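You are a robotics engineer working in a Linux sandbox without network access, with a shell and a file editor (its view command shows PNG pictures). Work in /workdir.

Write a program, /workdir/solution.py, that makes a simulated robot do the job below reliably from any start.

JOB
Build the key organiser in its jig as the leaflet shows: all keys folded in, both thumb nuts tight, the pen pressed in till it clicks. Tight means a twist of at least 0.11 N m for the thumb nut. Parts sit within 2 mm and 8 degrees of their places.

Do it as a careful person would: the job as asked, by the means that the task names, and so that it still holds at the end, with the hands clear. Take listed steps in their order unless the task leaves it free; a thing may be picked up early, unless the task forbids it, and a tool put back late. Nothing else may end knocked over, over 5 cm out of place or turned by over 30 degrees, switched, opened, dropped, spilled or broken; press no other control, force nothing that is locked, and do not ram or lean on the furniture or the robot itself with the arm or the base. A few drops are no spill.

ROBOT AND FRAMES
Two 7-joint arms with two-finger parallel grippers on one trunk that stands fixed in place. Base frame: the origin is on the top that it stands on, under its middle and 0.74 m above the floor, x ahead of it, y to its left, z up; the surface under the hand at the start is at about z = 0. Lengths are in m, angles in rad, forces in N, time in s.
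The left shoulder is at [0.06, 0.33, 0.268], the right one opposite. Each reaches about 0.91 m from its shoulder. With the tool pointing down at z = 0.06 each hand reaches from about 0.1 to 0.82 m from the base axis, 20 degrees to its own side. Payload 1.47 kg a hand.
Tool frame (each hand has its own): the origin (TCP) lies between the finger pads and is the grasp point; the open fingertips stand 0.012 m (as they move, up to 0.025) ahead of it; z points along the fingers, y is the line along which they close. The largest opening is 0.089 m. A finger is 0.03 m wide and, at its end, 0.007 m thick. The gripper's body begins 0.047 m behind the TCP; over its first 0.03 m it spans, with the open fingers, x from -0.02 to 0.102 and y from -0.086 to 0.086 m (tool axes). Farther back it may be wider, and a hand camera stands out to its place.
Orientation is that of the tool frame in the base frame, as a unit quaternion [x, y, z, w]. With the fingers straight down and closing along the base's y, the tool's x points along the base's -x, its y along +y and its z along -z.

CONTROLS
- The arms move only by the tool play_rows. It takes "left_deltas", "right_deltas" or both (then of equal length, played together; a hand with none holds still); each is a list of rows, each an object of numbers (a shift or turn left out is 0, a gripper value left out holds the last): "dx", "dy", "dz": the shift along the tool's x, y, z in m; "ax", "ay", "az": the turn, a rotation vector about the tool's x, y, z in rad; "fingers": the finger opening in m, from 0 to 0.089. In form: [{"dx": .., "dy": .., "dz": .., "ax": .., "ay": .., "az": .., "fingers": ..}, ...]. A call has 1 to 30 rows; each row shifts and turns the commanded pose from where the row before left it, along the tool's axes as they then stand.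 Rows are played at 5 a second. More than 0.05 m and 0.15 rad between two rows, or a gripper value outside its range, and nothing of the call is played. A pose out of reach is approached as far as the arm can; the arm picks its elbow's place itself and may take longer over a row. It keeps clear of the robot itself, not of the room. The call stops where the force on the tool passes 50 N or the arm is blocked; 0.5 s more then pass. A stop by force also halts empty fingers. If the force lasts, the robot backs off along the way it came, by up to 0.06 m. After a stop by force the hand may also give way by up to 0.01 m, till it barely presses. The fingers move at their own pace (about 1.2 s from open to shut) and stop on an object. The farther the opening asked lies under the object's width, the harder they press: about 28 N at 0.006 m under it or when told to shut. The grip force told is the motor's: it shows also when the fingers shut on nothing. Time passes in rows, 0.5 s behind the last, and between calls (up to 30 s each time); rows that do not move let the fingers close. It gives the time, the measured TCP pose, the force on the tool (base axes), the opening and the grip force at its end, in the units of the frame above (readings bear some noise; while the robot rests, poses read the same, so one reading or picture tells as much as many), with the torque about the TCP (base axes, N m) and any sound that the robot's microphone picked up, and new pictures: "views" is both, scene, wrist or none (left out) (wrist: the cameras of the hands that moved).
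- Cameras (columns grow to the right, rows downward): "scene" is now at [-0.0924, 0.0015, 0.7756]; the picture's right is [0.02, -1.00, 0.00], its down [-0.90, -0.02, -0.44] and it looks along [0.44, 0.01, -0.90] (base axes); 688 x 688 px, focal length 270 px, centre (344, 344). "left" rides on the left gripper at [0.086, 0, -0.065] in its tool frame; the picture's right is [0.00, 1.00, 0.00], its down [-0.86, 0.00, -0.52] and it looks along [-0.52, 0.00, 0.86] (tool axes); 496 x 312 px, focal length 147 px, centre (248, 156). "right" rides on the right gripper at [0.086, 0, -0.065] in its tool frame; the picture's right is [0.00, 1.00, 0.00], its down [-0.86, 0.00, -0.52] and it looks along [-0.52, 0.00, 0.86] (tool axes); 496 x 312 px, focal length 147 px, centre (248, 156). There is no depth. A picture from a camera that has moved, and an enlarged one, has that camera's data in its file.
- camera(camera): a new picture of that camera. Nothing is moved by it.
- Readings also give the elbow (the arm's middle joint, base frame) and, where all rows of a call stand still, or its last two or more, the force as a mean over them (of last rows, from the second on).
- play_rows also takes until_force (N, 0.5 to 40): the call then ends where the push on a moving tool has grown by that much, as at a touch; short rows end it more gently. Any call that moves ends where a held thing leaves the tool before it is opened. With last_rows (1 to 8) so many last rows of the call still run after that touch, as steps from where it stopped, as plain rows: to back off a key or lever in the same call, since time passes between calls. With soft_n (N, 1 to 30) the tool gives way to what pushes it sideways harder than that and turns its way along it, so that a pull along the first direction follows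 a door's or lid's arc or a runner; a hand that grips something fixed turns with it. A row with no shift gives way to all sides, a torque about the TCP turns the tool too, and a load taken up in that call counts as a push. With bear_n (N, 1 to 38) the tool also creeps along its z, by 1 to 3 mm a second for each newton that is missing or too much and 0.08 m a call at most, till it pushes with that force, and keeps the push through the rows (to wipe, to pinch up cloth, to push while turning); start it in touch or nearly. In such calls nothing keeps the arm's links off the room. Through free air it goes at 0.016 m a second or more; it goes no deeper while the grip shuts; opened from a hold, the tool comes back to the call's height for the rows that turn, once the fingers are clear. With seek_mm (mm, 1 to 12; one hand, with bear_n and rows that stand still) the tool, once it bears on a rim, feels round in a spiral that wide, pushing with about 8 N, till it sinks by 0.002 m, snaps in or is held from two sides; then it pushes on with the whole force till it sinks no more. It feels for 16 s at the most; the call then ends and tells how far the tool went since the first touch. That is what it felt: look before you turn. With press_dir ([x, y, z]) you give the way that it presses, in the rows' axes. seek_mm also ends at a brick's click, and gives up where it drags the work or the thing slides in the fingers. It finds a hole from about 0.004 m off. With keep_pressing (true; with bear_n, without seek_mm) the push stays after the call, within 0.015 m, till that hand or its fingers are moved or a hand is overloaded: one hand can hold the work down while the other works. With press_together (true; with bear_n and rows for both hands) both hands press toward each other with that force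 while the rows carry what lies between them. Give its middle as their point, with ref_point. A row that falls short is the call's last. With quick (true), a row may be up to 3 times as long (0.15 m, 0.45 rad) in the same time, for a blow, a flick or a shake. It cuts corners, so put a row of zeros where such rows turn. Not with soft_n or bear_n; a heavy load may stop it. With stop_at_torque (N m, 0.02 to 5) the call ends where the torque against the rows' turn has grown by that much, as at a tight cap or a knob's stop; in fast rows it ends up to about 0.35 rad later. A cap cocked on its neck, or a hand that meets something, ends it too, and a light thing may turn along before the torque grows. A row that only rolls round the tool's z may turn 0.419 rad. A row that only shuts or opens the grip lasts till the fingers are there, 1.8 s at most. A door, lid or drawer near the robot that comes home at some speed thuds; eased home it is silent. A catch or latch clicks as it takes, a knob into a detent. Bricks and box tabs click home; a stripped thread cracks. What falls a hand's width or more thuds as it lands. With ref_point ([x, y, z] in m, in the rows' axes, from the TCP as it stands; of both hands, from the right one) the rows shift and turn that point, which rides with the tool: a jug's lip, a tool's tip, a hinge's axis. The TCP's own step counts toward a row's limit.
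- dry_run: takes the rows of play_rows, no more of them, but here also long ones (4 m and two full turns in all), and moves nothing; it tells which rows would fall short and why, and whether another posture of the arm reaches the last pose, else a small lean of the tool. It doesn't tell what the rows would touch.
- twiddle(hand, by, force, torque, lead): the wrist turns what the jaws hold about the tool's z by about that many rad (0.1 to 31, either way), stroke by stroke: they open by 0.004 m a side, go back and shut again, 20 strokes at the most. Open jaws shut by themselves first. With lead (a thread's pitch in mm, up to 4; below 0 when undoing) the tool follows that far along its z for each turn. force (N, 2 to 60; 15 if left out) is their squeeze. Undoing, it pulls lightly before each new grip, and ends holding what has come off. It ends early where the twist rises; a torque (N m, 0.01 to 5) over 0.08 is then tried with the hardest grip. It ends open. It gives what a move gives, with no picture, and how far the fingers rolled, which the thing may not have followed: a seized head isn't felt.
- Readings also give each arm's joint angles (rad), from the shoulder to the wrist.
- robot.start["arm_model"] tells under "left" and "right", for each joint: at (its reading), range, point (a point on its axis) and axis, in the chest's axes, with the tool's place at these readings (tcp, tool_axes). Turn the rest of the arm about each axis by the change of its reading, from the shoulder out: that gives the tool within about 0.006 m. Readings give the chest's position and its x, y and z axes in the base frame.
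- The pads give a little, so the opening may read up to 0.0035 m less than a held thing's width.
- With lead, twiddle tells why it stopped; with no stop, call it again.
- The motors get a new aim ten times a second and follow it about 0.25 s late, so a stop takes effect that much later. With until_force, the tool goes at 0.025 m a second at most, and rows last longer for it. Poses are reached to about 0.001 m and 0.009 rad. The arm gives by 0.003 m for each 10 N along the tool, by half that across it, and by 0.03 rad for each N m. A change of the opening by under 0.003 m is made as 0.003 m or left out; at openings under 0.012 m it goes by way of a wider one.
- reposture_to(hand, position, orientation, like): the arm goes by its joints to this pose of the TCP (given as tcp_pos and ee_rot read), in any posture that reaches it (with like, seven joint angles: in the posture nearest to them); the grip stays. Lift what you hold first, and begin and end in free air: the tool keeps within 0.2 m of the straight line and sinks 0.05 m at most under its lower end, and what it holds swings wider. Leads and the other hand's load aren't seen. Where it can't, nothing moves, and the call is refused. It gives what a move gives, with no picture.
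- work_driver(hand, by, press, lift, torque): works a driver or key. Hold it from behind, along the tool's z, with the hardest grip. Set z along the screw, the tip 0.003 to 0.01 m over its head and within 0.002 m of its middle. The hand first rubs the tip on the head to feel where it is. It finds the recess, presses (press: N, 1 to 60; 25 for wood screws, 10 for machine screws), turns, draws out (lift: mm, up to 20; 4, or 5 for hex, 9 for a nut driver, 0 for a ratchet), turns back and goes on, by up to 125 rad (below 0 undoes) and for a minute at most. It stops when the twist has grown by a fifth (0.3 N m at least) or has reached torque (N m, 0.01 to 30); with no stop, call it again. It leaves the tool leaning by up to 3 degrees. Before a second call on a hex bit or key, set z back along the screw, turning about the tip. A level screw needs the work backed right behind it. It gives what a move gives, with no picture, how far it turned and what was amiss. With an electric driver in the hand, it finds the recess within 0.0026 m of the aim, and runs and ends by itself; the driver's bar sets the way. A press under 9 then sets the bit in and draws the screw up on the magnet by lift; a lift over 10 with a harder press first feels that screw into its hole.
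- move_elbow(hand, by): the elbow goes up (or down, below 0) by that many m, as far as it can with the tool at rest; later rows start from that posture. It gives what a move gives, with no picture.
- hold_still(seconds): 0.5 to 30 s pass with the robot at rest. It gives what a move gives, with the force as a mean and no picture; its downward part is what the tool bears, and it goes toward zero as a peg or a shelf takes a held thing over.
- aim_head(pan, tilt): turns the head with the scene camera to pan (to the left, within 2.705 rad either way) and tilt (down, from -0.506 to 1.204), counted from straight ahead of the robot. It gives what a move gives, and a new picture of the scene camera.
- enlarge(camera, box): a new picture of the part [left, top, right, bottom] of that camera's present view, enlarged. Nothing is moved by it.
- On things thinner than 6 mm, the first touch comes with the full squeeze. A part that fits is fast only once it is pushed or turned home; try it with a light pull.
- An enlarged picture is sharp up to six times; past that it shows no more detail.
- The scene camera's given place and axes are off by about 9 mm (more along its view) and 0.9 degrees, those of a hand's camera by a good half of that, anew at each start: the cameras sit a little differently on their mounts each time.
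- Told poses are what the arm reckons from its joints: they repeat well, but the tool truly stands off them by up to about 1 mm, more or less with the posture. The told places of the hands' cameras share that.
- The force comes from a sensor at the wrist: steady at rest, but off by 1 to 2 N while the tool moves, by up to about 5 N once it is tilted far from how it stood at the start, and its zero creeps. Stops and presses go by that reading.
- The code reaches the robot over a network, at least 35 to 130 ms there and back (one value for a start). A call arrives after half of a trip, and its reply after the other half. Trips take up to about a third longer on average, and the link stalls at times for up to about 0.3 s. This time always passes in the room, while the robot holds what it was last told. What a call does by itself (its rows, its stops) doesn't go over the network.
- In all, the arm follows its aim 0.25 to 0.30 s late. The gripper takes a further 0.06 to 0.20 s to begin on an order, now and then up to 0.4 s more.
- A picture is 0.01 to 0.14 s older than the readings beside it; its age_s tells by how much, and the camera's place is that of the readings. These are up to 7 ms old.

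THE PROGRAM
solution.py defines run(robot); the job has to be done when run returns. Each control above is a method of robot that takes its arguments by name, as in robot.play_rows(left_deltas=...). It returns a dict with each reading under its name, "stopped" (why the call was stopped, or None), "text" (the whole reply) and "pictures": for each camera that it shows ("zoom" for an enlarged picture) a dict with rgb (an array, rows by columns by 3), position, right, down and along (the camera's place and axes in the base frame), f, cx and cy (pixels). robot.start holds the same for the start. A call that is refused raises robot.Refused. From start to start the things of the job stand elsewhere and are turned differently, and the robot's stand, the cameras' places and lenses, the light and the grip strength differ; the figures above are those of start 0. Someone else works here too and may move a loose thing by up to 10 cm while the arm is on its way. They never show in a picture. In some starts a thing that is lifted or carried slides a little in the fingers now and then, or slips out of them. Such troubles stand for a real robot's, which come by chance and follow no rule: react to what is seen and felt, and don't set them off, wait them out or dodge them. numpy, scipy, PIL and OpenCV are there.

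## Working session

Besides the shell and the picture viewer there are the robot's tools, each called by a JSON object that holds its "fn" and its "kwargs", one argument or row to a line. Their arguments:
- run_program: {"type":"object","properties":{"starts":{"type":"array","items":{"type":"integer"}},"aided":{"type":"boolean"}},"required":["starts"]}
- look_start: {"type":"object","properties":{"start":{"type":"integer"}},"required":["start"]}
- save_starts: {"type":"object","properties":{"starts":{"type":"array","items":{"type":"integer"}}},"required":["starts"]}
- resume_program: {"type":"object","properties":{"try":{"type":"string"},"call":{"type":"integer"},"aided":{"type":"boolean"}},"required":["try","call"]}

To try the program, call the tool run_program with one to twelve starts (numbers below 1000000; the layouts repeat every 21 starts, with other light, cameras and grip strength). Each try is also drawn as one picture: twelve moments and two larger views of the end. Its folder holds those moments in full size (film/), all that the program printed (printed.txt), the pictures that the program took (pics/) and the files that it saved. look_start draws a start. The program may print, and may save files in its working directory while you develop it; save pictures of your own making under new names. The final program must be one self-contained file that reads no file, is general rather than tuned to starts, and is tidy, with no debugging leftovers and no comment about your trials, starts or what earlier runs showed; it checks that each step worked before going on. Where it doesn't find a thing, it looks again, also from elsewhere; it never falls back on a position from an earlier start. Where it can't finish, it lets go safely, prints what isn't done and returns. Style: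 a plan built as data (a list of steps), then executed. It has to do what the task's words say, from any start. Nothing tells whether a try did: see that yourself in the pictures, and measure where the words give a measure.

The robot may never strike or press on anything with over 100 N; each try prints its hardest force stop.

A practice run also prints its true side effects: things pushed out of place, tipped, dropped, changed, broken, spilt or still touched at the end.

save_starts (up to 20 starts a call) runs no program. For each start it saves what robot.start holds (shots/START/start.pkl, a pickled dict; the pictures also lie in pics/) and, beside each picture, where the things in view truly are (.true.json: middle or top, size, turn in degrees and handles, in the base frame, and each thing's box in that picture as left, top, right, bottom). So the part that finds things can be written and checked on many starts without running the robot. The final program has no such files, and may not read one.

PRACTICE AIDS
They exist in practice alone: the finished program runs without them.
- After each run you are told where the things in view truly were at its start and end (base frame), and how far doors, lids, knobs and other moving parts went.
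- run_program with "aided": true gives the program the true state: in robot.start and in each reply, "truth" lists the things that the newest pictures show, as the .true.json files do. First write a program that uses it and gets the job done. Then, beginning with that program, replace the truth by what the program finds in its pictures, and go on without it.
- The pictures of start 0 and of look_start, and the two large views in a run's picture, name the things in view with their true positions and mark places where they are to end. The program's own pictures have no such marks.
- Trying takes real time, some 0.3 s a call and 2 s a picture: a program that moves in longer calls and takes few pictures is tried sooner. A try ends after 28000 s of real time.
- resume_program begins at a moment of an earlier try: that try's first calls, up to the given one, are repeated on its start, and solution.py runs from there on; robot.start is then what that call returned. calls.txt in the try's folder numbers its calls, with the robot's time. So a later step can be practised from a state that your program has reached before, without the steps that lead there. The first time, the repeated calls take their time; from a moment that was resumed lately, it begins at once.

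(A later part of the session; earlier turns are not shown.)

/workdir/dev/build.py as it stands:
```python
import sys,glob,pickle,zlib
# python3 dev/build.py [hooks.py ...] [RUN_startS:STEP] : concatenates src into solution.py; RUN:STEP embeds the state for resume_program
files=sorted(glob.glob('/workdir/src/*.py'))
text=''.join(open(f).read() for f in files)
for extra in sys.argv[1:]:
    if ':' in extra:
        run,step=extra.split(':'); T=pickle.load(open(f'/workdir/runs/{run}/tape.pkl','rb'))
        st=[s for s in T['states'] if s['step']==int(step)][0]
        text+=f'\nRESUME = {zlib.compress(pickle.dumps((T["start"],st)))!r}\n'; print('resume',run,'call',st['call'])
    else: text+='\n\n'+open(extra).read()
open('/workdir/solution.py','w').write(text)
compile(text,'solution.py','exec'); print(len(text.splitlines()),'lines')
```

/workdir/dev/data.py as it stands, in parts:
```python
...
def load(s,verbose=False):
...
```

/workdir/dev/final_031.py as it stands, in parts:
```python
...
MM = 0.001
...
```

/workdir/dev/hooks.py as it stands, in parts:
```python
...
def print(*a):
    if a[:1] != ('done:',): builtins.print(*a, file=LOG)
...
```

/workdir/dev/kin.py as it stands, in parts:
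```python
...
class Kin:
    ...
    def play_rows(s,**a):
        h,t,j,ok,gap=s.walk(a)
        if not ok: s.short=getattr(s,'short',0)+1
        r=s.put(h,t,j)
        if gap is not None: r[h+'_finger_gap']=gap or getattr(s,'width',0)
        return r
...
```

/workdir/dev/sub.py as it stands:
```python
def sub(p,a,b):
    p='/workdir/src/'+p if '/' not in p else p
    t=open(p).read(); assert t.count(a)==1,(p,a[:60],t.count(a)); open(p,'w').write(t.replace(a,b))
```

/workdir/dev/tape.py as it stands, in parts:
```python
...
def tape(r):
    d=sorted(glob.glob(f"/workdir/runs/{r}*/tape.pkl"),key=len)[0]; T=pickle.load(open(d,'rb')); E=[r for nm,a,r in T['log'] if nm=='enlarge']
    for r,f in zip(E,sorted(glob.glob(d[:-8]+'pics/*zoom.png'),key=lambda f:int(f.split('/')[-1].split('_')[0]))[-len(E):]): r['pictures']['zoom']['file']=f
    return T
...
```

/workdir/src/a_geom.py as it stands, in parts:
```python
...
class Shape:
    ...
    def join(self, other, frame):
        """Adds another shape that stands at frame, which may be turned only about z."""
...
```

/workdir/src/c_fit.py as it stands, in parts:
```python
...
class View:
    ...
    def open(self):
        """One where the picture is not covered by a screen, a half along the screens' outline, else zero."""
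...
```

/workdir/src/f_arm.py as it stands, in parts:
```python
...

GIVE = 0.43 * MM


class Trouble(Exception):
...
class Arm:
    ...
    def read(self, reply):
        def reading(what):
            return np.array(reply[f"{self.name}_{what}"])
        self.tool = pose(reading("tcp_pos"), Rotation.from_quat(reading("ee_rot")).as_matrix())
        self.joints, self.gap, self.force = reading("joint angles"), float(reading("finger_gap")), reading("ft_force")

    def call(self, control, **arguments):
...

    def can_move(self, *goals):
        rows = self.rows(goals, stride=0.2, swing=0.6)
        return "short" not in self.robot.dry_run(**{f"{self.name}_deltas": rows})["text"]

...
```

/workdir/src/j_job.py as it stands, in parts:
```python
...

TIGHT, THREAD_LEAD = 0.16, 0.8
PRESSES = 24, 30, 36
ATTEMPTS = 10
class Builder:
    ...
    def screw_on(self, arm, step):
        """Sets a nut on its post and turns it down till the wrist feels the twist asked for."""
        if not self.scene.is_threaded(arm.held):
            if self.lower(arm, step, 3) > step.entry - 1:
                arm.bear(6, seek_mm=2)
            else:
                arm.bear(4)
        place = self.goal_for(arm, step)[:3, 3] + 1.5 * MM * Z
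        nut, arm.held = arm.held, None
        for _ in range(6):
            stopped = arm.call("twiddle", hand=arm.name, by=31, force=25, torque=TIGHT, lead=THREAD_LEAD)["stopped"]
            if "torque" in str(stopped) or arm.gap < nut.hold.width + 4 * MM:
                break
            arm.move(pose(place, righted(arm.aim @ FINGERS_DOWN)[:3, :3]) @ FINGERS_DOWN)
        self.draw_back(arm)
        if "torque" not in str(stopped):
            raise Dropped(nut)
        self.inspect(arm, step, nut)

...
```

{"fn": "resume_program", "kwargs": {
  "try": "031_start20",
  "call": 396,
  "aided": true
}}

```text
start 20: the program ran to its end; ended at 825 s after 30 calls; force stops 0; side effects: none; picture: runs/032_start20/film.png
truly, at the start (base frame, m): key jig middle [0.224, -0.12, 0.009], turned 101.0 degrees; post scale middle [0.335, 0.319, 0.024], turned 44.0 degrees; brass door key middle [0.275, 0.268, 0.017], turned -95.0 degrees; brass door key middle [0.231, 0.274, 0.017], turned -97.0 degrees; steel door key middle [0.28, -0.282, 0.017], turned -90.0 degrees; steel door key middle [0.235, -0.282, 0.017], turned -90.0 degrees; liner plate middle [0.322, 0.235, 0.023], turned -97.0 degrees; spacer ring middle [0.266, 0.193, 0.018], turned -97.0 degrees; spacer ring middle [0.222, 0.199, 0.018], turned -97.0 degrees; pen scale middle [0.38, -0.31, 0.02], turned -90.0 degrees; thumb nut middle [0.319, -0.217, 0.008], turned -149.0 degrees; thumb nut middle [0.257, -0.402, 0.01], turned 154.0 degrees; mini pen middle [0.364, -0.417, 0.003], turned -173.0 degrees; key organiser leaflet middle [0.554, -0.018, 0.133], turned -91.0 degrees; key organiser parts board middle [0.31, -0.31, 0.008], turned -90.0 degrees; key organiser parts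 board middle [0.302, 0.237, 0.009], turned -97.0 degrees
truly, at the end (base frame, m): key jig middle [0.224, -0.12, 0.009], turned 101.0 degrees; post scale middle [0.224, -0.12, 0.029], turned -79.0 degrees; steel door key middle [0.231, -0.149, 0.025], turned 100.0 degrees; steel door key middle [0.218, -0.089, 0.025], turned -80.0 degrees; liner plate middle [0.224, -0.119, 0.023], turned -80.0 degrees; pen scale middle [0.224, -0.119, 0.034], turned 101.0 degrees; thumb nut middle [0.215, -0.074, 0.044], turned 168.0 degrees; thumb nut middle [0.233, -0.166, 0.044], turned 167.0 degrees; mini pen middle [0.364, -0.417, 0.003], turned -173.0 degrees; key organiser parts board middle [0.31, -0.31, 0.008], turned -90.0 degrees; key organiser leaflet middle [0.554, -0.018, 0.133], turned -91.0 degrees; key organiser parts board middle [0.302, 0.237, 0.009], turned -97.0 degrees
['time_s: 799.3', 'fingers rolled: 2.304', 'strokes: 3', 'stopped: the twist at the wrist rose to the torque asked for']
open nut yaw 172.0 z 0.044 twist z 0.0 gap 0.0296
shut nut yaw 172.0 z 0.044 twist z 0.0 gap 0.0192
roll 0.7 deg nut yaw 172.0 z 0.044 twist z 0.03 gap 0.0192
roll 1.4 deg nut yaw 171.0 z 0.044 twist z 0.1 gap 0.0192
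roll 2.1 deg nut yaw 170.0 z 0.044 twist z 0.08 gap 0.0192
roll 2.8 deg nut yaw 170.0 z 0.044 twist z 0.09 gap 0.0192
roll 3.4 deg nut yaw 169.0 z 0.044 twist z 0.08 gap 0.0192
roll 4.1 deg nut yaw 169.0 z 0.044 twist z 0.07 gap 0.0192
roll 4.8 deg nut yaw 168.0 z 0.044 twist z 0.07 gap 0.0192
roll 5.5 deg nut yaw 168.0 z 0.044 twist z 0.07 gap 0.0192
```

```bash
cd /workdir; export OMP_NUM_THREADS=1; python3 - <<'E'
import pickle,glob
for d in sorted(glob.glob('runs/0[23][089]_start*/tape.pkl'))[-17:]:
    T=pickle.load(open(d,'rb')); out=[]
    for nm,a,r in T['log']:
        if nm=='twiddle' and not isinstance(r,str):
            L=dict(l.split(': ',1) for l in r['text'].split('\n') if ': ' in l)
            out.append(f"{L.get('fingers rolled')}/{L.get('strokes')}"+('T |' if 'torque' in str(r['stopped']) else ''))
    print(d.split('/')[1],' '.join(out))
print(r and [k for k in r.keys()])
E
cat > solution.py <<'E'
import numpy as np
def run(robot):
    r = robot.start
    h = min(("left", "right"), key=lambda k: r[k + "_tcp_pos"][2])
    def nut(tag, q=None):
        p = robot.camera(camera=h)
        t = min((e for e in p["truth"] if "nut" in e["name"]), key=lambda e: np.linalg.norm(np.subtract(e["centre"], r[h + "_tcp_pos"])[:2]), default={})
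        o = {e["name"][:6]: e["yaw"] for e in p["truth"] if e["name"] in ("key jig", "pen scale")}
        print(tag, "nut", t.get("yaw"), o, q and (q[h + "_ft_torque"], q[h + "_ft_force"], q["stopped"]))
        return t
    print(nut("open"))
    nut("shut", robot.play_rows(**{h + "_deltas": [{"fingers": 0.0}]}))
    a = 0
    for k in range(24):
        a += 0.1
        q = robot.play_rows(**{h + "_deltas": [{"az": 0.05}] * 2})
        nut(f"roll {a * 57.3:.0f}", q)
        if abs(q[h + "_ft_torque"][2]) > 0.25: break
    robot.play_rows(**{h + "_deltas": [{"fingers": 0.03}]})
E
```

```text
028_start19 21.118/7 16.057/6 1.431/3T | 17.104/6 15.708/6 4.939/4T |
029_start21 17.977/7 15.708/6 4.485/4T | 18.326/7 15.533/6 4.468/4T |
029_start23 18.85/7 15.708/6 3.438/4T | 20.071/7 15.708/6 1.902/3T |
029_start24 18.326/7 16.581/6 3.351/4T | 17.104/6 15.533/6 4.922/4T |
029_start25 20.769/7 15.708/6 1.484/3T | 17.802/7 15.533/6 4.503/4T |
029_start26 18.5/7 16.232/6 3.194/4T | 17.279/7 15.708/6 4.957/4T |
029_start27 17.279/7 15.708/6 4.939/4T | 19.024/7 15.708/6 3.194/4T |
029_start28 16.755/6 15.708/6 5.061/4T | 16.755/6 15.708/6 5.411/4T |
029_start29 
030_start27 19.024/7 15.708/6 3.421/4T | 19.024/7 15.533/6 3.595/4T |
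030_start29 17.977/7 15.708/6 4.328/4T | 16.93/6 15.708/6 5.393/4T |
030_start30 17.279/7 15.708/6 4.957/4T | 19.024/7 16.406/6 2.321/3T |
030_start31 18.5/7 15.708/6 3.613/4T | 18.5/7 15.708/6 3.875/4T |
030_start32 17.453/7 15.708/6 4.765/4T | 17.104/6 15.708/6 4.939/4T |
030_start33 18.151/7 15.708/6 4.049/4T | 20.944/7 15.533/6 1.466/3T |
030_start34 3.508/4 20.246/7 15.708/6 1.868/3T | 18.151/7 15.708/6 3.578/4T |
030_start35 18.326/7 15.708/6 3.718/4T | 19.024/7 15.708/6 3.194/4T |
['stopped', 'text', 'time_s', 'left_tcp_pos', 'left_ee_rot', 'left_ft_force', 'left_ft_torque', 'left_finger_gap', 'left_finger_force', 'left_joint angles', 'left_elbow', 'right_tcp_pos', 'right_ee_rot', 'right_ft_force', 'right_ft_torque', 'right_finger_gap', 'right_finger_force', 'right_joint angles', 'right_elbow', "right joints allow a turn about the tool's z of", 'chest position', 'chest axes', 'head pan, tilt', 'truth', 'pictures']
```

{"fn": "resume_program", "kwargs": {
  "try": "031_start20",
  "call": 396,
  "aided": true
}}

```text
start 20: the program ran to its end; ended at 808 s after 14 calls; force stops 0; side effects: none; picture: runs/033_start20/film.png
truly, at the start (base frame, m): key jig middle [0.224, -0.12, 0.009], turned 101.0 degrees; post scale middle [0.335, 0.319, 0.024], turned 44.0 degrees; brass door key middle [0.275, 0.268, 0.017], turned -95.0 degrees; brass door key middle [0.231, 0.274, 0.017], turned -97.0 degrees; steel door key middle [0.28, -0.282, 0.017], turned -90.0 degrees; steel door key middle [0.235, -0.282, 0.017], turned -90.0 degrees; liner plate middle [0.322, 0.235, 0.023], turned -97.0 degrees; spacer ring middle [0.266, 0.193, 0.018], turned -97.0 degrees; spacer ring middle [0.222, 0.199, 0.018], turned -97.0 degrees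; pen scale middle [0.38, -0.31, 0.02], turned -90.0 degrees; thumb nut middle [0.319, -0.217, 0.008], turned -149.0 degrees; thumb nut middle [0.257, -0.402, 0.01], turned 154.0 degrees; mini pen middle [0.364, -0.417, 0.003], turned -173.0 degrees; key organiser leaflet middle [0.554, -0.018, 0.133], turned -91.0 degrees; key organiser parts board middle [0.31, -0.31, 0.008], turned -90.0 degrees; key organiser parts board middle [0.302, 0.237, 0.009], turned -97.0 degrees
truly, at the end (base frame, m): key jig middle [0.224, -0.12, 0.009], turned 101.0 degrees; post scale middle [0.224, -0.12, 0.029], turned -79.0 degrees; steel door key middle [0.23, -0.149, 0.025], turned 100.0 degrees; steel door key middle [0.218, -0.088, 0.025], turned -80.0 degrees; liner plate middle [0.224, -0.119, 0.023], turned -80.0 degrees; pen scale middle [0.223, -0.119, 0.034], turned 101.0 degrees; thumb nut middle [0.215, -0.073, 0.044], turned 167.0 degrees; thumb nut middle [0.233, -0.166, 0.044], turned 149.0 degrees; mini pen middle [0.364, -0.417, 0.003], turned -173.0 degrees; key organiser parts board middle [0.31, -0.31, 0.008], turned -90.0 degrees; key organiser leaflet middle [0.554, -0.018, 0.133], turned -91.0 degrees; key organiser parts board middle [0.302, 0.237, 0.009], turned -97.0 degrees
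open nut 172.0 {'key ji': 101.0, 'pen sc': 102.0} None
{'name': 'thumb nut', 'centre': [0.233, -0.166, 0.044], 'size': [0.02, 0.02, 0.012], 'yaw': 172.0, 'tilt': 0, 'foot_top_z': [0.038, 0.05]}
shut nut 172.0 {'key ji': 101.0, 'pen sc': 102.0} ([-0.09, 0.02, 0.0], [0.2, 0.2, -0.1], None)
roll 6 nut 168.0 {'key ji': 101.0, 'pen sc': 101.0} ([-0.11, 0.08, 0.21], [-1.9, 0.8, -0.1], None)
roll 11 nut 163.0 {'key ji': 101.0, 'pen sc': 101.0} ([-0.09, 0.02, 0.18], [-0.3, 0.6, 0.0], None)
roll 17 nut 158.0 {'key ji': 101.0, 'pen sc': 101.0} ([-0.07, 0.01, 0.23], [0.0, 0.4, 0.1], None)
roll 23 nut 153.0 {'key ji': 101.0, 'pen sc': 101.0} ([-0.07, 0.01, 0.25], [0.0, 0.7, 0.2], None)
roll 29 nut 149.0 {'key ji': 101.0, 'pen sc': 101.0} ([-0.04, 0.04, 0.26], [0.3, 0.4, 0.0], None)
```

```bash
cd /workdir; cat > solution.py <<'E'
import numpy as np
def run(robot):
    r = robot.start
    h = min(("left", "right"), key=lambda k: r[k + "_tcp_pos"][2])
    def yaw():
        p = robot.camera(camera=h)
        return min((e for e in p["truth"] if "nut" in e["name"]), key=lambda e: np.linalg.norm(np.subtract(e["centre"], r[h + "_tcp_pos"])[:2]))["yaw"]
    y0 = yaw()
    def rel(): return round((y0 - yaw() + 180) % 360 - 180)
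    def play(rows, **o): return robot.play_rows(**{h + "_deltas": rows}, **o)
    def regrip(): play([{"fingers": 0.026}]); return play([{"fingers": 0.0}])
    play([{"fingers": 0.0}])
    out = []
    for k in range(12):
        q = play([{"az": -0.05}] * 2); out.append((rel(), q[h + "_ft_torque"][2]))
    print("undo", out); out = []
    for k in range(16):
        q = play([{"az": 0.05}] * 2); out.append((rel(), q[h + "_ft_torque"][2]))
    print("do up", out)
    for step in (0.01, 0.003):
        play([{"az": -0.05}] * int((rel() + 50) / 57.3 / 0.05)); regrip(); out = [rel()]
        for limit in (0.05, 0.08, 0.11, 0.14, 0.17):
            for _ in range(12):
                q = play([{"az": step}] * 30, stop_at_torque=limit)
                if q["stopped"] or rel() > 30: break
                regrip()
            out.append((limit, rel(), bool(q["stopped"]), q[h + "_ft_torque"][2])); regrip()
        print("rad per row", step, out)
    play([{"fingers": 0.03}])
E
```

```text
(no output)
```

{"fn": "resume_program", "kwargs": {
  "try": "031_start20",
  "call": 396,
  "aided": true
}}

```text
start 20: the program ran to its end; ended at 1030 s after 137 calls; force stops 0; side effects: none; picture: runs/034_start20/film.png
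truly, at the start (base frame, m): key jig middle [0.224, -0.12, 0.009], turned 101.0 degrees; post scale middle [0.335, 0.319, 0.024], turned 44.0 degrees; brass door key middle [0.275, 0.268, 0.017], turned -95.0 degrees; brass door key middle [0.231, 0.274, 0.017], turned -97.0 degrees; steel door key middle [0.28, -0.282, 0.017], turned -90.0 degrees; steel door key middle [0.235, -0.282, 0.017], turned -90.0 degrees; liner plate middle [0.322, 0.235, 0.023], turned -97.0 degrees; spacer ring middle [0.266, 0.193, 0.018], turned -97.0 degrees; spacer ring middle [0.222, 0.199, 0.018], turned -97.0 degrees; pen scale middle [0.38, -0.31, 0.02], turned -90.0 degrees; thumb nut middle [0.319, -0.217, 0.008], turned -149.0 degrees; thumb nut middle [0.257, -0.402, 0.01], turned 154.0 degrees; mini pen middle [0.364, -0.417, 0.003], turned -173.0 degrees; key organiser leaflet middle [0.554, -0.018, 0.133], turned -91.0 degrees; key organiser parts board middle [0.31, -0.31, 0.008], turned -90.0 degrees; key organiser parts board middle [0.302, 0.237, 0.009], turned -97.0 degrees
truly, at the end (base frame, m): key jig middle [0.224, -0.12, 0.009], turned 101.0 degrees; post scale middle [0.224, -0.12, 0.029], turned -79.0 degrees; steel door key middle [0.23, -0.15, 0.025], turned 100.0 degrees; liner plate middle [0.224, -0.119, 0.023], turned -80.0 degrees; pen scale middle [0.224, -0.12, 0.034], turned 101.0 degrees; thumb nut middle [0.215, -0.074, 0.044], turned 168.0 degrees; thumb nut middle [0.233, -0.166, 0.044], turned 172.0 degrees; mini pen middle [0.364, -0.417, 0.003], turned -173.0 degrees; key organiser parts board middle [0.31, -0.31, 0.008], turned -90.0 degrees; key organiser leaflet middle [0.554, -0.018, 0.133], turned -91.0 degrees; key organiser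 parts board middle [0.302, 0.237, 0.009], turned -97.0 degrees
undo [(-6, -0.09), (-12, -0.08), (-17, -0.04), (-23, -0.06), (-28, -0.04), (-34, 0.02), (-40, -0.06), (-46, -0.03), (-52, -0.02), (-57, -0.01), (-63, -0.01), (-68, -0.01)]
do up [(-63, 0.03), (-57, 0.03), (-52, 0.03), (-46, 0.04), (-40, 0.04), (-35, 0.05), (-29, 0.07), (-23, 0.07), (-17, 0.08), (-12, 0.15), (-6, 0.13), (0, 0.17), (4, 0.17), (9, 0.22), (14, 0.23), (19, 0.24)]
rad per row 0.01 [-44, (0.05, -42, True, -0.04), (0.08, -27, True, -0.02), (0.11, -18, True, -0.04), (0.14, -9, True, -0.04), (0.17, -5, True, -0.02)]
rad per row 0.003 [-48, (0.05, -46, True, 0.03), (0.08, -30, True, 0.05), (0.11, -15, True, 0.0), (0.14, -9, True, -0.01), (0.17, 0, True, -0.01)]
```

```bash
cd /workdir
cat > solution.py <<'E'
import numpy as np
def run(robot):
    r = robot.start
    h = min(("left", "right"), key=lambda k: r[k + "_tcp_pos"][2])
    def yaw():
        p = robot.camera(camera=h)
        return min((e for e in p["truth"] if "nut" in e["name"]), key=lambda e: np.linalg.norm(np.subtract(e["centre"], r[h + "_tcp_pos"])[:2]))["yaw"], [e["yaw"] for e in p["truth"] if "jig" in e["name"]]
    y0 = yaw()[0]
    def play(rows, **o): return robot.play_rows(**{h + "_deltas": rows}, **o)
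    play([{"az": -0.4}] * 3); play([{"fingers": 0.0}])
    out = []
    for k in range(26):
        q = play([{"az": 0.05}] * 2); y, jig = yaw()
        out.append((round(y0 - y) % 360, q[h + "_ft_torque"][2], *jig, *([q["heard"]] if q.get("heard") else [])))
        if q.get("heard") or q["stopped"]: break
    print(out, q["stopped"])
    play([{"fingers": 0.03}])
E
```

```text
(no output)
```

{"fn": "resume_program", "kwargs": {
  "try": "031_start20",
  "call": 396,
  "aided": true
}}

```text
start 20: the program ran to its end; ended at 835 s after 56 calls; force stops 0; side effects: none; picture: runs/035_start20/film.png
truly, at the start (base frame, m): key jig middle [0.224, -0.12, 0.009], turned 101.0 degrees; post scale middle [0.335, 0.319, 0.024], turned 44.0 degrees; brass door key middle [0.275, 0.268, 0.017], turned -95.0 degrees; brass door key middle [0.231, 0.274, 0.017], turned -97.0 degrees; steel door key middle [0.28, -0.282, 0.017], turned -90.0 degrees; steel door key middle [0.235, -0.282, 0.017], turned -90.0 degrees; liner plate middle [0.322, 0.235, 0.023], turned -97.0 degrees; spacer ring middle [0.266, 0.193, 0.018], turned -97.0 degrees; spacer ring middle [0.222, 0.199, 0.018], turned -97.0 degrees; pen scale middle [0.38, -0.31, 0.02], turned -90.0 degrees; thumb nut middle [0.319, -0.217, 0.008], turned -149.0 degrees; thumb nut middle [0.257, -0.402, 0.01], turned 154.0 degrees; mini pen middle [0.364, -0.417, 0.003], turned -173.0 degrees; key organiser leaflet middle [0.554, -0.018, 0.133], turned -91.0 degrees; key organiser parts board middle [0.31, -0.31, 0.008], turned -90.0 degrees; key organiser parts board middle [0.302, 0.237, 0.009], turned -97.0 degrees
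truly, at the end (base frame, m): key jig middle [0.224, -0.12, 0.009], turned 101.0 degrees; post scale middle [0.224, -0.12, 0.029], turned -79.0 degrees; steel door key middle [0.23, -0.149, 0.025], turned 100.0 degrees; liner plate middle [0.224, -0.119, 0.023], turned -80.0 degrees; pen scale middle [0.223, -0.119, 0.034], turned 101.0 degrees; thumb nut middle [0.215, -0.073, 0.044], turned 167.0 degrees; thumb nut middle [0.233, -0.166, 0.044], turned 143.0 degrees; mini pen middle [0.364, -0.417, 0.003], turned -173.0 degrees; key organiser parts board middle [0.31, -0.31, 0.008], turned -90.0 degrees; key organiser leaflet middle [0.554, -0.018, 0.133], turned -91.0 degrees; key organiser parts board middle [0.302, 0.237, 0.009], turned -97.0 degrees
[(1, 0.08, 101.0), (3, 0.16, 101.0), (7, 0.18, 101.0), (12, 0.25, 101.0), (16, 0.26, 101.0), (20, 0.24, 101.0), (23, 0.29, 101.0), (23, 0.2, 101.0), (23, 0.15, 101.0), (23, 0.09, 101.0), (24, 0.18, 101.0), (24, 0.24, 101.0), (25, 0.2, 101.0), (25, 0.18, 101.0), (25, 0.13, 101.0), (25, 0.11, 101.0), (26, 0.22, 101.0), (26, 0.22, 101.0), (27, 0.23, 101.0), (27, 0.14, 101.0), (27, 0.12, 101.0), (27, 0.18, 101.0), (28, 0.33, 101.0), (28, 0.26, 101.0), (28, 0.16, 101.0), (29, 0.13, 101.0)] None
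```

```bash
cd /workdir; cat > solution.py <<'E'
import numpy as np
def run(robot):
    r = robot.start
    h = min(("left", "right"), key=lambda k: r[k + "_tcp_pos"][2])
    def yaw():
        p = robot.camera(camera=h)
        return min((e for e in p["truth"] if "nut" in e["name"]), key=lambda e: np.linalg.norm(np.subtract(e["centre"], r[h + "_tcp_pos"])[:2]))["yaw"]
    y0 = yaw()
    def rel(): return round((y0 - yaw() + 180) % 360 - 180)
    def play(rows, **o): return robot.play_rows(**{h + "_deltas": rows}, **o)
    def tw(by, torque, **o):
        q = robot.twiddle(hand=h, by=by, force=25, torque=torque, **o)
        print("twiddle", by, torque, o, "->", rel(), q[h + "_tcp_pos"], [l[:200] for l in q["text"].split("\n") if not l.startswith(("left", "right", "chest", "head", "truth"))])
    def undo():
        play([{"fingers": 0.0}]); out = []
        for k in range(3):
            q = play([{"az": -0.03}] * 2); out.append((rel(), q[h + "_ft_torque"][2]))
        play([{"az": -0.05}] * int((rel() + 25) / 57.3 / 0.05)); play([{"fingers": 0.0296}]); print("  undo", out, rel())
    tw(1, 0.21, lead=0.8); undo()
    tw(6, 0.16, lead=0.8); tw(1, 0.22, lead=0.8); undo()
    tw(6, 0.22, lead=0.8); undo()
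    tw(6, 0.16, lead=0.8); tw(1, 0.22); undo()
    tw(6, 0.16, lead=0.8); tw(1, 0.4, lead=0.8); undo()
E
```

```text
(no output)
```

{"fn": "resume_program", "kwargs": {
  "try": "031_start20",
  "call": 396,
  "aided": true
}}

```text
start 20: the program ran to its end; ended at 946 s after 72 calls; force stops 0; side effects: none; picture: runs/036_start20/film.png
truly, at the start (base frame, m): key jig middle [0.224, -0.12, 0.009], turned 101.0 degrees; post scale middle [0.335, 0.319, 0.024], turned 44.0 degrees; brass door key middle [0.275, 0.268, 0.017], turned -95.0 degrees; brass door key middle [0.231, 0.274, 0.017], turned -97.0 degrees; steel door key middle [0.28, -0.282, 0.017], turned -90.0 degrees; steel door key middle [0.235, -0.282, 0.017], turned -90.0 degrees; liner plate middle [0.322, 0.235, 0.023], turned -97.0 degrees; spacer ring middle [0.266, 0.193, 0.018], turned -97.0 degrees; spacer ring middle [0.222, 0.199, 0.018], turned -97.0 degrees; pen scale middle [0.38, -0.31, 0.02], turned -90.0 degrees; thumb nut middle [0.319, -0.217, 0.008], turned -149.0 degrees; thumb nut middle [0.257, -0.402, 0.01], turned 154.0 degrees; mini pen middle [0.364, -0.417, 0.003], turned -173.0 degrees; key organiser leaflet middle [0.554, -0.018, 0.133], turned -91.0 degrees; key organiser parts board middle [0.31, -0.31, 0.008], turned -90.0 degrees; key organiser parts board middle [0.302, 0.237, 0.009], turned -97.0 degrees
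truly, at the end (base frame, m): key jig middle [0.224, -0.12, 0.009], turned 101.0 degrees; post scale middle [0.224, -0.12, 0.029], turned -79.0 degrees; steel door key middle [0.23, -0.149, 0.026], turned 101.0 degrees; liner plate middle [0.223, -0.119, 0.023], turned -79.0 degrees; pen scale middle [0.223, -0.119, 0.034], turned 102.0 degrees; thumb nut middle [0.214, -0.074, 0.044], turned 168.0 degrees; thumb nut middle [0.233, -0.166, 0.044], turned -163.0 degrees; mini pen middle [0.364, -0.417, 0.003], turned -173.0 degrees; key organiser parts board middle [0.31, -0.31, 0.008], turned -90.0 degrees; key organiser leaflet middle [0.554, -0.018, 0.133], turned -91.0 degrees; key organiser parts board middle [0.302, 0.237, 0.009], turned -97.0 degrees
twiddle 1 0.21 {'lead': 0.8} -> 10 [0.231, -0.1655, 0.0675] ['time_s: 811.9', 'fingers rolled: 0.035', 'strokes: 2', 'stopped: the twist at the wrist rose to the torque asked for']
  undo [(8, -0.14), (4, -0.12), (1, -0.11)] -26
twiddle 6 0.16 {'lead': 0.8} -> -3 [0.2305, -0.167, 0.0675] ['time_s: 833.9', 'fingers rolled: 0.192', 'strokes: 2', 'stopped: the twist at the wrist rose to the torque asked for']
twiddle 1 0.22 {'lead': 0.8} -> 10 [0.229, -0.1665, 0.0669] ['time_s: 846.8', 'fingers rolled: 0.175', 'strokes: 2', 'stopped: the twist at the wrist rose to the torque asked for']
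  undo [(8, -0.16), (4, -0.14), (1, -0.12)] -25
twiddle 6 0.22 {'lead': 0.8} -> 10 [0.2306, -0.1685, 0.0672] ['time_s: 870.8', 'fingers rolled: 0.471', 'strokes: 2', 'stopped: the twist at the wrist rose to the torque asked for']
  undo [(7, -0.21), (4, -0.17), (0, -0.11)] -23
twiddle 6 0.16 {'lead': 0.8} -> -1 [0.2313, -0.1683, 0.0677] ['time_s: 892.5', 'fingers rolled: 0.192', 'strokes: 2', 'stopped: the twist at the wrist rose to the torque asked for']
twiddle 1 0.22 {} -> 11 [0.231, -0.1686, 0.0676] ['time_s: 904.8', 'fingers rolled: 0.157', 'strokes: 2', 'stopped: the twist at the wrist rose to the torque asked for']
  undo [(8, -0.16), (5, -0.17), (2, -0.14)] -24
twiddle 6 0.16 {'lead': 0.8} -> -2 [0.2314, -0.1688, 0.0679] ['time_s: 926.8', 'fingers rolled: 0.175', 'strokes: 2', 'stopped: the twist at the wrist rose to the torque asked for']
twiddle 1 0.4 {'lead': 0.8} -> 22 [0.2299, -0.1672, 0.068] ['time_s: 935.0', 'fingers rolled: 0.995', 'strokes: 1']
  undo [(21, -0.14), (21, -0.19), (18, -0.21)] -25
```

```bash
cd /workdir; export OMP_NUM_THREADS=1; python3 - <<'E'
exec(open('/workdir/dev/sub.py').read())
sub('j_job.py','TIGHT, THREAD_LEAD = 0.16, 0.8\n','TIGHT, FIRM = 0.16, 0.22\n')
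sub('f_arm.py','GIVE = 0.43 * MM\n','GIVE = 0.43 * MM\nTHREAD_LEAD = 0.8\n')
sub('f_arm.py','''    def can_move(self, *goals):''','''    def twiddle(self, by, torque):
        """Screws down what lies between the fingers, and tells if the twist rose to that torque."""
        reply = self.call("twiddle", hand=self.name, by=by, force=25, torque=torque, lead=THREAD_LEAD)
        return "rose to the torque" in str(reply["stopped"])

    def can_move(self, *goals):''')
sub('j_job.py','''"""Sets a nut on its post and turns it down till the wrist feels the twist asked for."""''','''"""Sets a nut on its post, turns it down till it is tight, and makes sure of that with a firmer twist."""''')
sub('j_job.py','''            stopped = arm.call("twiddle", hand=arm.name, by=31, force=25, torque=TIGHT, lead=THREAD_LEAD)["stopped"]
            if "torque" in str(stopped) or arm.gap''','''            tight = arm.twiddle(31, TIGHT) and (arm.twiddle(1, FIRM) or arm.twiddle(1, TIGHT))
            if tight or arm.gap''')
sub('j_job.py','''        if "torque" not in str(stopped):
''','''        if not tight:
''')
E
python3 dev/build.py; diff dev/final_031.py solution.py; cp solution.py dev/final_037.py
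```

```text
2324 lines
1063a1064
> THREAD_LEAD = 0.8
1174a1176,1180
>     def twiddle(self, by, torque):
>         """Screws down what lies between the fingers, and tells if the twist rose to that torque."""
>         reply = self.call("twiddle", hand=self.name, by=by, force=25, torque=torque, lead=THREAD_LEAD)
>         return "rose to the torque" in str(reply["stopped"])
> 
1930c1936
< TIGHT, THREAD_LEAD = 0.16, 0.8
---
> TIGHT, FIRM = 0.16, 0.22
2225c2231
<         """Sets a nut on its post and turns it down till the wrist feels the twist asked for."""
---
>         """Sets a nut on its post, turns it down till it is tight, and makes sure of that with a firmer twist."""
2234,2235c2240,2241
<             stopped = arm.call("twiddle", hand=arm.name, by=31, force=25, torque=TIGHT, lead=THREAD_LEAD)["stopped"]
<             if "torque" in str(stopped) or arm.gap < nut.hold.width + 4 * MM:
---
>             tight = arm.twiddle(31, TIGHT) and (arm.twiddle(1, FIRM) or arm.twiddle(1, TIGHT))
>             if tight or arm.gap < nut.hold.width + 4 * MM:
2239c2245
<         if "torque" not in str(stopped):
---
>         if not tight:
```

{"fn": "run_program", "kwargs": {
  "starts": [41,43,44,45,46,47,48,49],
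  "aided": false
}}

```text
start 41: the program ran to its end; ended at 873 s after 449 calls; force stops 0; side effects: none; picture: runs/037_start41/film.png
truly, at the start (base frame, m): key jig middle [0.224, -0.12, 0.009], turned 101.0 degrees; post scale middle [0.335, 0.319, 0.024], turned 44.0 degrees; brass door key middle [0.275, 0.268, 0.017], turned -95.0 degrees; brass door key middle [0.231, 0.274, 0.017], turned -97.0 degrees; steel door key middle [0.28, -0.282, 0.017], turned -90.0 degrees; steel door key middle [0.235, -0.282, 0.017], turned -90.0 degrees; liner plate middle [0.322, 0.235, 0.023], turned -97.0 degrees; spacer ring middle [0.266, 0.193, 0.018], turned -97.0 degrees; spacer ring middle [0.222, 0.199, 0.018], turned -97.0 degrees; pen scale middle [0.38, -0.31, 0.02], turned -90.0 degrees; thumb nut middle [0.319, -0.217, 0.008], turned -149.0 degrees; thumb nut middle [0.257, -0.402, 0.01], turned 154.0 degrees; mini pen middle [0.364, -0.417, 0.003], turned -173.0 degrees; key organiser leaflet middle [0.554, -0.018, 0.133], turned -91.0 degrees; key organiser parts board middle [0.31, -0.31, 0.008], turned -90.0 degrees; key organiser parts board middle [0.302, 0.237, 0.009], turned -97.0 degrees
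truly, at the end (base frame, m): key jig middle [0.224, -0.12, 0.009], turned 101.0 degrees; post scale middle [0.224, -0.121, 0.029], turned -79.0 degrees; liner plate middle [0.224, -0.12, 0.023], turned 101.0 degrees; pen scale middle [0.224, -0.121, 0.034], turned 102.0 degrees; thumb nut middle [0.214, -0.075, 0.044], turned -177.0 degrees; thumb nut middle [0.233, -0.167, 0.044], turned 134.0 degrees; mini pen middle [0.224, -0.12, 0.04], turned -78.0 degrees; key organiser parts board middle [0.31, -0.31, 0.008], turned -90.0 degrees; key organiser leaflet middle [0.554, -0.018, 0.133], turned -91.0 degrees; key organiser parts board middle [0.302, 0.237, 0.009], turned -97.0 degrees
done: lay the post scale in the jig's pocket
done: put a brass key on its post, folded in
done: put a brass key on its post, folded in
done: put the liner on the posts
done: put a steel key on its post, folded in
done: put a steel key on its post, folded in
done: put a spacer ring on its post
done: put a spacer ring on its post
done: put the pen scale on the posts, slot up
done: screw a thumb nut on tight
done: screw a thumb nut on tight
done: press the pen in till it clicks

start 43: the program ran to its end; ended at 910 s after 465 calls; force stops 0; side effects: none; picture: runs/037_start43/film.png
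truly, at the start (base frame, m): key jig middle [0.39, -0.212, 0.009], turned -97.0 degrees; post scale middle [0.354, 0.142, 0.023], turned 146.0 degrees; brass door key middle [0.325, 0.081, 0.017], turned -101.0 degrees; brass door key middle [0.28, 0.09, 0.017], turned -101.0 degrees; steel door key middle [0.32, -0.423, 0.017], turned -88.0 degrees; steel door key middle [0.275, -0.424, 0.017], turned -88.0 degrees; liner plate middle [0.368, 0.044, 0.017], turned -101.0 degrees; spacer ring middle [0.31, 0.007, 0.018], turned -101.0 degrees; spacer ring middle [0.266, 0.015, 0.018], turned -101.0 degrees; pen scale middle [0.42, -0.448, 0.02], turned -88.0 degrees; thumb nut middle [0.321, -0.513, 0.014], turned -64.0 degrees; thumb nut middle [0.254, -0.372, 0.014], turned -93.0 degrees; mini pen middle [0.254, -0.555, 0.003], turned 0.0 degrees; key organiser leaflet middle [0.586, -0.209, 0.133], turned -91.0 degrees; key organiser parts board middle [0.349, 0.048, 0.009], turned -101.0 degrees
truly, at the end (base frame, m): key jig middle [0.39, -0.212, 0.009], turned -97.0 degrees; post scale middle [0.391, -0.212, 0.029], turned -97.0 degrees; brass door key middle [0.394, -0.18, 0.021], turned -97.0 degrees; steel door key middle [0.395, -0.181, 0.025], turned -97.0 degrees; liner plate middle [0.39, -0.211, 0.023], turned -97.0 degrees; spacer ring middle [0.396, -0.165, 0.028], turned -107.0 degrees; pen scale middle [0.39, -0.212, 0.034], turned -97.0 degrees; thumb nut middle [0.385, -0.258, 0.044], turned -91.0 degrees; thumb nut middle [0.396, -0.165, 0.044], turned -152.0 degrees; mini pen middle [0.39, -0.213, 0.04], turned 83.0 degrees; key organiser leaflet middle [0.586, -0.209, 0.133], turned -91.0 degrees; key organiser parts board middle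 [0.35, -0.45, 0.008], turned -88.0 degrees; key organiser parts board middle [0.349, 0.048, 0.009], turned -101.0 degrees
the post scale caught on the pocket's rim
done: lay the post scale in the jig's pocket
done: put a brass key on its post, folded in
done: put a brass key on its post, folded in
done: put the liner on the posts
done: put a steel key on its post, folded in
done: put a steel key on its post, folded in
done: put a spacer ring on its post
done: put a spacer ring on its post
done: put the pen scale on the posts, slot up
done: screw a thumb nut on tight
done: screw a thumb nut on tight
no clear way for the left arm
reposture_to was refused: it found no way there; nothing moved
done: press the pen in till it clicks

start 44: the program ran to its end; ended at 898 s after 487 calls; force stops 0; side effects: none; picture: runs/037_start44/film.png
truly, at the start (base frame, m): key jig middle [0.235, 0.142, 0.009], turned -55.0 degrees; post scale middle [0.257, 0.342, 0.028], turned 91.0 degrees; brass door key middle [0.233, 0.38, 0.017], turned -89.0 degrees; steel door key middle [0.282, -0.199, 0.017], turned -90.0 degrees; steel door key middle [0.237, -0.199, 0.017], turned -90.0 degrees; liner plate middle [0.328, 0.353, 0.017], turned -89.0 degrees; spacer ring middle [0.235, 0.304, 0.018], turned -89.0 degrees; pen scale middle [0.382, -0.226, 0.02], turned -90.0 degrees; thumb nut middle [0.198, -0.219, 0.008], turned 70.0 degrees; thumb nut middle [0.389, -0.133, 0.008], turned -100.0 degrees; mini pen middle [0.295, -0.277, 0.011], turned -111.0 degrees; key organiser leaflet middle [0.537, 0.062, 0.133], turned -89.0 degrees; key organiser parts board middle [0.309, 0.353, 0.009], turned -89.0 degrees; key organiser parts board middle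 [0.312, -0.226, 0.008], turned -90.0 degrees
truly, at the end (base frame, m): key jig middle [0.235, 0.142, 0.009], turned -55.0 degrees; post scale middle [0.235, 0.142, 0.029], turned 126.0 degrees; brass door key middle [0.218, 0.167, 0.021], turned -55.0 degrees; steel door key middle [0.253, 0.116, 0.025], turned 125.0 degrees; steel door key middle [0.217, 0.167, 0.025], turned -55.0 degrees; liner plate middle [0.235, 0.142, 0.023], turned -55.0 degrees; spacer ring middle [0.208, 0.179, 0.028], turned -113.0 degrees; pen scale middle [0.235, 0.142, 0.034], turned -55.0 degrees; thumb nut middle [0.263, 0.104, 0.044], turned -55.0 degrees; thumb nut middle [0.208, 0.18, 0.044], turned -144.0 degrees; mini pen middle [0.236, 0.141, 0.04], turned 125.0 degrees; key organiser leaflet middle [0.537, 0.062, 0.133], turned -89.0 degrees; key organiser parts board middle [0.31, 0.354, 0.009], turned -89.0 degrees; key organiser parts board middle [0.312, -0.227, 0.008], turned -90.0 degrees
done: lay the post scale in the jig's pocket
done: put a brass key on its post, folded in
done: put a brass key on its post, folded in
done: put the liner on the posts
done: put a steel key on its post, folded in
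done: put a steel key on its post, folded in
done: put a spacer ring on its post
done: put a spacer ring on its post
done: put the pen scale on the posts, slot up
done: screw a thumb nut on tight
done: screw a thumb nut on tight
done: press the pen in till it clicks

start 45: the program ran to its end; ended at 861 s after 456 calls; force stops 0; side effects: none; picture: runs/037_start45/film.png
truly, at the start (base frame, m): key jig middle [0.264, -0.204, 0.009], turned -34.0 degrees; post scale middle [0.306, 0.113, 0.028], turned -88.0 degrees; brass door key middle [0.282, 0.158, 0.019], turned -91.0 degrees; brass door key middle [0.235, 0.158, 0.017], turned -90.0 degrees; steel door key middle [0.28, -0.382, 0.017], turned -90.0 degrees; steel door key middle [0.235, -0.382, 0.017], turned -90.0 degrees; liner plate middle [0.33, 0.13, 0.017], turned -90.0 degrees; spacer ring middle [0.287, 0.08, 0.015], turned -90.0 degrees; spacer ring middle [0.235, 0.082, 0.018], turned -90.0 degrees; pen scale middle [0.38, -0.41, 0.02], turned -90.0 degrees; thumb nut middle [0.244, -0.452, 0.014], turned 100.0 degrees; thumb nut middle [0.272, -0.513, 0.01], turned -8.0 degrees; mini pen middle [0.33, -0.409, 0.015], turned -90.0 degrees; key organiser leaflet middle [0.538, -0.084, 0.133], turned -87.0 degrees; key organiser parts board middle [0.31, 0.13, 0.009], turned -90.0 degrees
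truly, at the end (base frame, m): key jig middle [0.264, -0.204, 0.009], turned -34.0 degrees; post scale middle [0.264, -0.204, 0.029], turned -33.0 degrees; brass door key middle [0.237, -0.187, 0.021], turned -34.0 degrees; brass door key middle [0.29, -0.221, 0.021], turned 147.0 degrees; steel door key middle [0.238, -0.187, 0.025], turned -33.0 degrees; steel door key middle [0.29, -0.221, 0.025], turned 147.0 degrees; liner plate middle [0.264, -0.204, 0.023], turned 147.0 degrees; spacer ring middle [0.303, -0.23, 0.028], turned -137.0 degrees; spacer ring middle [0.224, -0.178, 0.028], turned -151.0 degrees; pen scale middle [0.263, -0.203, 0.034], turned -33.0 degrees; thumb nut middle [0.224, -0.178, 0.044], turned 142.0 degrees; thumb nut middle [0.303, -0.23, 0.044], turned -94.0 degrees; mini pen middle [0.262, -0.203, 0.04], turned -33.0 degrees; key organiser leaflet middle [0.538, -0.084, 0.133], turned -87.0 degrees; key organiser parts board middle [0.31, -0.41, 0.008], turned -90.0 degrees; key organiser parts board middle [0.31, 0.13, 0.009], turned -90.0 degrees
done: lay the post scale in the jig's pocket
done: put a brass key on its post, folded in
done: put a brass key on its post, folded in
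done: put the liner on the posts
done: put a steel key on its post, folded in
done: put a steel key on its post, folded in
done: put a spacer ring on its post
done: put a spacer ring on its post
done: put the pen scale on the posts, slot up
done: screw a thumb nut on tight
done: screw a thumb nut on tight
done: press the pen in till it clicks

start 46: the program ran to its end; ended at 948 s after 489 calls; force stops 0; side effects: none; picture: runs/037_start46/film.png
truly, at the start (base frame, m): key jig middle [0.283, 0.108, 0.009], turned -19.0 degrees; post scale middle [0.417, 0.357, 0.027], turned 178.0 degrees; brass door key middle [0.28, 0.358, 0.017], turned -90.0 degrees; brass door key middle [0.235, 0.358, 0.017], turned -90.0 degrees; steel door key middle [0.28, -0.182, 0.017], turned -90.0 degrees; steel door key middle [0.235, -0.182, 0.017], turned -90.0 degrees; liner plate middle [0.33, 0.33, 0.017], turned -90.0 degrees; pen scale middle [0.38, -0.21, 0.02], turned -90.0 degrees; thumb nut middle [0.267, -0.294, 0.014], turned -37.0 degrees; thumb nut middle [0.197, -0.24, 0.008], turned -16.0 degrees; mini pen middle [0.425, -0.22, 0.003], turned 85.0 degrees; key organiser leaflet middle [0.541, 0.088, 0.133], turned -91.0 degrees; key organiser parts board middle [0.31, 0.33, 0.009], turned -90.0 degrees; key organiser parts board middle [0.31, -0.21, 0.008], turned -90.0 degrees
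truly, at the end (base frame, m): key jig middle [0.283, 0.108, 0.009], turned -19.0 degrees; post scale middle [0.283, 0.108, 0.029], turned 162.0 degrees; liner plate middle [0.284, 0.108, 0.023], turned 162.0 degrees; pen scale middle [0.283, 0.107, 0.034], turned -18.0 degrees; thumb nut middle [0.328, 0.093, 0.044], turned -103.0 degrees; thumb nut middle [0.239, 0.122, 0.044], turned -18.0 degrees; mini pen middle [0.285, 0.107, 0.04], turned 162.0 degrees; key organiser leaflet middle [0.541, 0.088, 0.133], turned -91.0 degrees; key organiser parts board middle [0.31, 0.33, 0.009], turned -90.0 degrees; key organiser parts board middle [0.31, -0.211, 0.008], turned -90.0 degrees
done: lay the post scale in the jig's pocket
done: put a brass key on its post, folded in
done: put a brass key on its post, folded in
done: put the liner on the posts
done: put a steel key on its post, folded in
done: put a steel key on its post, folded in
done: put a spacer ring on its post
done: put a spacer ring on its post
done: put the pen scale on the posts, slot up
done: screw a thumb nut on tight
done: screw a thumb nut on tight
the fingers did not close on the pen as they should
done: press the pen in till it clicks

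start 47: the program ran to its end; ended at 857 s after 432 calls; force stops 0; side effects: none; picture: runs/037_start47/film.png
truly, at the start (base frame, m): key jig middle [0.198, -0.065, 0.009], turned -56.0 degrees; post scale middle [0.15, 0.149, 0.023], turned 77.0 degrees; brass door key middle [0.23, 0.208, 0.017], turned -90.0 degrees; brass door key middle [0.185, 0.208, 0.017], turned -90.0 degrees; steel door key middle [0.23, -0.332, 0.017], turned -90.0 degrees; steel door key middle [0.185, -0.332, 0.017], turned -90.0 degrees; liner plate middle [0.28, 0.18, 0.017], turned -90.0 degrees; spacer ring middle [0.23, 0.132, 0.018], turned -90.0 degrees; pen scale middle [0.33, -0.36, 0.02], turned -90.0 degrees; thumb nut middle [0.26, -0.438, 0.014], turned -117.0 degrees; mini pen middle [0.28, -0.359, 0.015], turned -90.0 degrees; key organiser leaflet middle [0.51, -0.037, 0.133], turned -88.0 degrees; key organiser parts board middle [0.26, -0.36, 0.008], turned -90.0 degrees; key organiser parts board middle [0.26, 0.18, 0.009], turned -90.0 degrees
truly, at the end (base frame, m): key jig middle [0.198, -0.065, 0.009], turned -56.0 degrees; post scale middle [0.199, -0.065, 0.029], turned 124.0 degrees; brass door key middle [0.216, -0.091, 0.021], turned 124.0 degrees; steel door key middle [0.216, -0.09, 0.025], turned 124.0 degrees; liner plate middle [0.199, -0.065, 0.023], turned 124.0 degrees; spacer ring middle [0.172, -0.026, 0.028], turned -116.0 degrees; pen scale middle [0.199, -0.065, 0.034], turned -56.0 degrees; thumb nut middle [0.172, -0.026, 0.044], turned 7.0 degrees; thumb nut middle [0.225, -0.104, 0.044], turned -5.0 degrees; mini pen middle [0.198, -0.064, 0.04], turned -56.0 degrees; key organiser parts board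 middle [0.26, 0.18, 0.009], turned -90.0 degrees; key organiser leaflet middle [0.51, -0.037, 0.133], turned -88.0 degrees; key organiser parts board middle [0.259, -0.36, 0.008], turned -90.0 degrees
done: lay the post scale in the jig's pocket
done: put a brass key on its post, folded in
done: put a brass key on its post, folded in
done: put the liner on the posts
done: put a steel key on its post, folded in
done: put a steel key on its post, folded in
done: put a spacer ring on its post
done: put a spacer ring on its post
done: put the pen scale on the posts, slot up
done: screw a thumb nut on tight
done: screw a thumb nut on tight
done: press the pen in till it clicks

start 48: the program ran to its end; ended at 910 s after 479 calls; force stops 0; side effects: none; picture: runs/037_start48/film.png
truly, at the start (base frame, m): key jig middle [0.171, -0.062, 0.009], turned -43.0 degrees; post scale middle [0.179, 0.271, 0.026], turned 58.0 degrees; brass door key middle [0.227, 0.207, 0.017], turned -91.0 degrees; brass door key middle [0.182, 0.207, 0.017], turned -91.0 degrees; steel door key middle [0.209, -0.298, 0.017], turned -99.0 degrees; steel door key middle [0.165, -0.292, 0.017], turned -99.0 degrees; liner plate middle [0.276, 0.178, 0.017], turned -91.0 degrees; pen scale middle [0.304, -0.341, 0.02], turned -99.0 degrees; thumb nut middle [0.367, -0.45, 0.006], turned -48.0 degrees; mini pen middle [0.229, -0.372, 0.011], turned -98.0 degrees; key organiser leaflet middle [0.493, -0.11, 0.133], turned -88.0 degrees; key organiser parts board middle [0.235, -0.33, 0.008], turned -99.0 degrees; key organiser parts board middle [0.256, 0.178, 0.009], turned -91.0 degrees
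truly, at the end (base frame, m): key jig middle [0.171, -0.062, 0.009], turned -43.0 degrees; liner plate middle [0.171, -0.062, 0.023], turned 137.0 degrees; pen scale middle [0.171, -0.062, 0.034], turned -43.0 degrees; thumb nut middle [0.205, -0.094, 0.044], turned -75.0 degrees; thumb nut middle [0.136, -0.03, 0.044], turned 76.0 degrees; mini pen middle [0.172, -0.063, 0.04], turned 137.0 degrees; key organiser leaflet middle [0.493, -0.11, 0.133], turned -88.0 degrees; key organiser parts board middle [0.256, 0.178, 0.009], turned -91.0 degrees; key organiser parts board middle [0.236, -0.337, 0.008], turned -98.0 degrees
the post scale caught on the pocket's rim
done: lay the post scale in the jig's pocket
done: put a brass key on its post, folded in
done: put a brass key on its post, folded in
done: put the liner on the posts
the steel key does not sit in the fingers as it should
the steel key does not sit in the fingers as it should
done: put a steel key on its post, folded in
done: put a steel key on its post, folded in
done: put a spacer ring on its post
done: put a spacer ring on its post
done: put the pen scale on the posts, slot up
done: screw a thumb nut on tight
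done: screw a thumb nut on tight
done: press the pen in till it clicks

start 49: the program ran to its end; ended at 869 s after 439 calls; force stops 0; side effects: none; picture: runs/037_start49/film.png
truly, at the start (base frame, m): key jig middle [0.253, -0.176, 0.009], turned 138.0 degrees; post scale middle [0.339, 0.09, 0.026], turned 175.0 degrees; brass door key middle [0.278, 0.185, 0.017], turned -94.0 degrees; brass door key middle [0.234, 0.189, 0.017], turned -94.0 degrees; steel door key middle [0.262, -0.338, 0.017], turned -94.0 degrees; steel door key middle [0.217, -0.335, 0.017], turned -94.0 degrees; liner plate middle [0.326, 0.153, 0.025], turned -94.0 degrees; pen scale middle [0.359, -0.373, 0.02], turned -94.0 degrees; thumb nut middle [0.256, -0.414, 0.014], turned -94.0 degrees; thumb nut middle [0.204, -0.43, 0.014], turned 107.0 degrees; mini pen middle [0.27, -0.464, 0.007], turned 172.0 degrees; key organiser leaflet middle [0.56, -0.045, 0.133], turned -91.0 degrees; key organiser parts board middle [0.306, 0.155, 0.009], turned -94.0 degrees
truly, at the end (base frame, m): key jig middle [0.253, -0.176, 0.009], turned 138.0 degrees; post scale middle [0.253, -0.176, 0.029], turned 138.0 degrees; brass door key middle [0.23, -0.155, 0.021], turned -43.0 degrees; liner plate middle [0.253, -0.176, 0.023], turned -41.0 degrees; pen scale middle [0.254, -0.176, 0.034], turned -42.0 degrees; thumb nut middle [0.288, -0.207, 0.044], turned -124.0 degrees; thumb nut middle [0.218, -0.144, 0.044], turned 51.0 degrees; mini pen middle [0.254, -0.177, 0.04], turned 138.0 degrees; key organiser parts board middle [0.29, -0.368, 0.008], turned -94.0 degrees; key organiser leaflet middle [0.56, -0.045, 0.133], turned -91.0 degrees; key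 organiser parts board middle [0.306, 0.155, 0.009], turned -94.0 degrees
done: lay the post scale in the jig's pocket
done: put a brass key on its post, folded in
done: put a brass key on its post, folded in
done: put the liner on the posts
done: put a steel key on its post, folded in
done: put a steel key on its post, folded in
done: put a spacer ring on its post
done: put a spacer ring on its post
done: put the pen scale on the posts, slot up
done: screw a thumb nut on tight
done: screw a thumb nut on tight
done: press the pen in till it clicks
```

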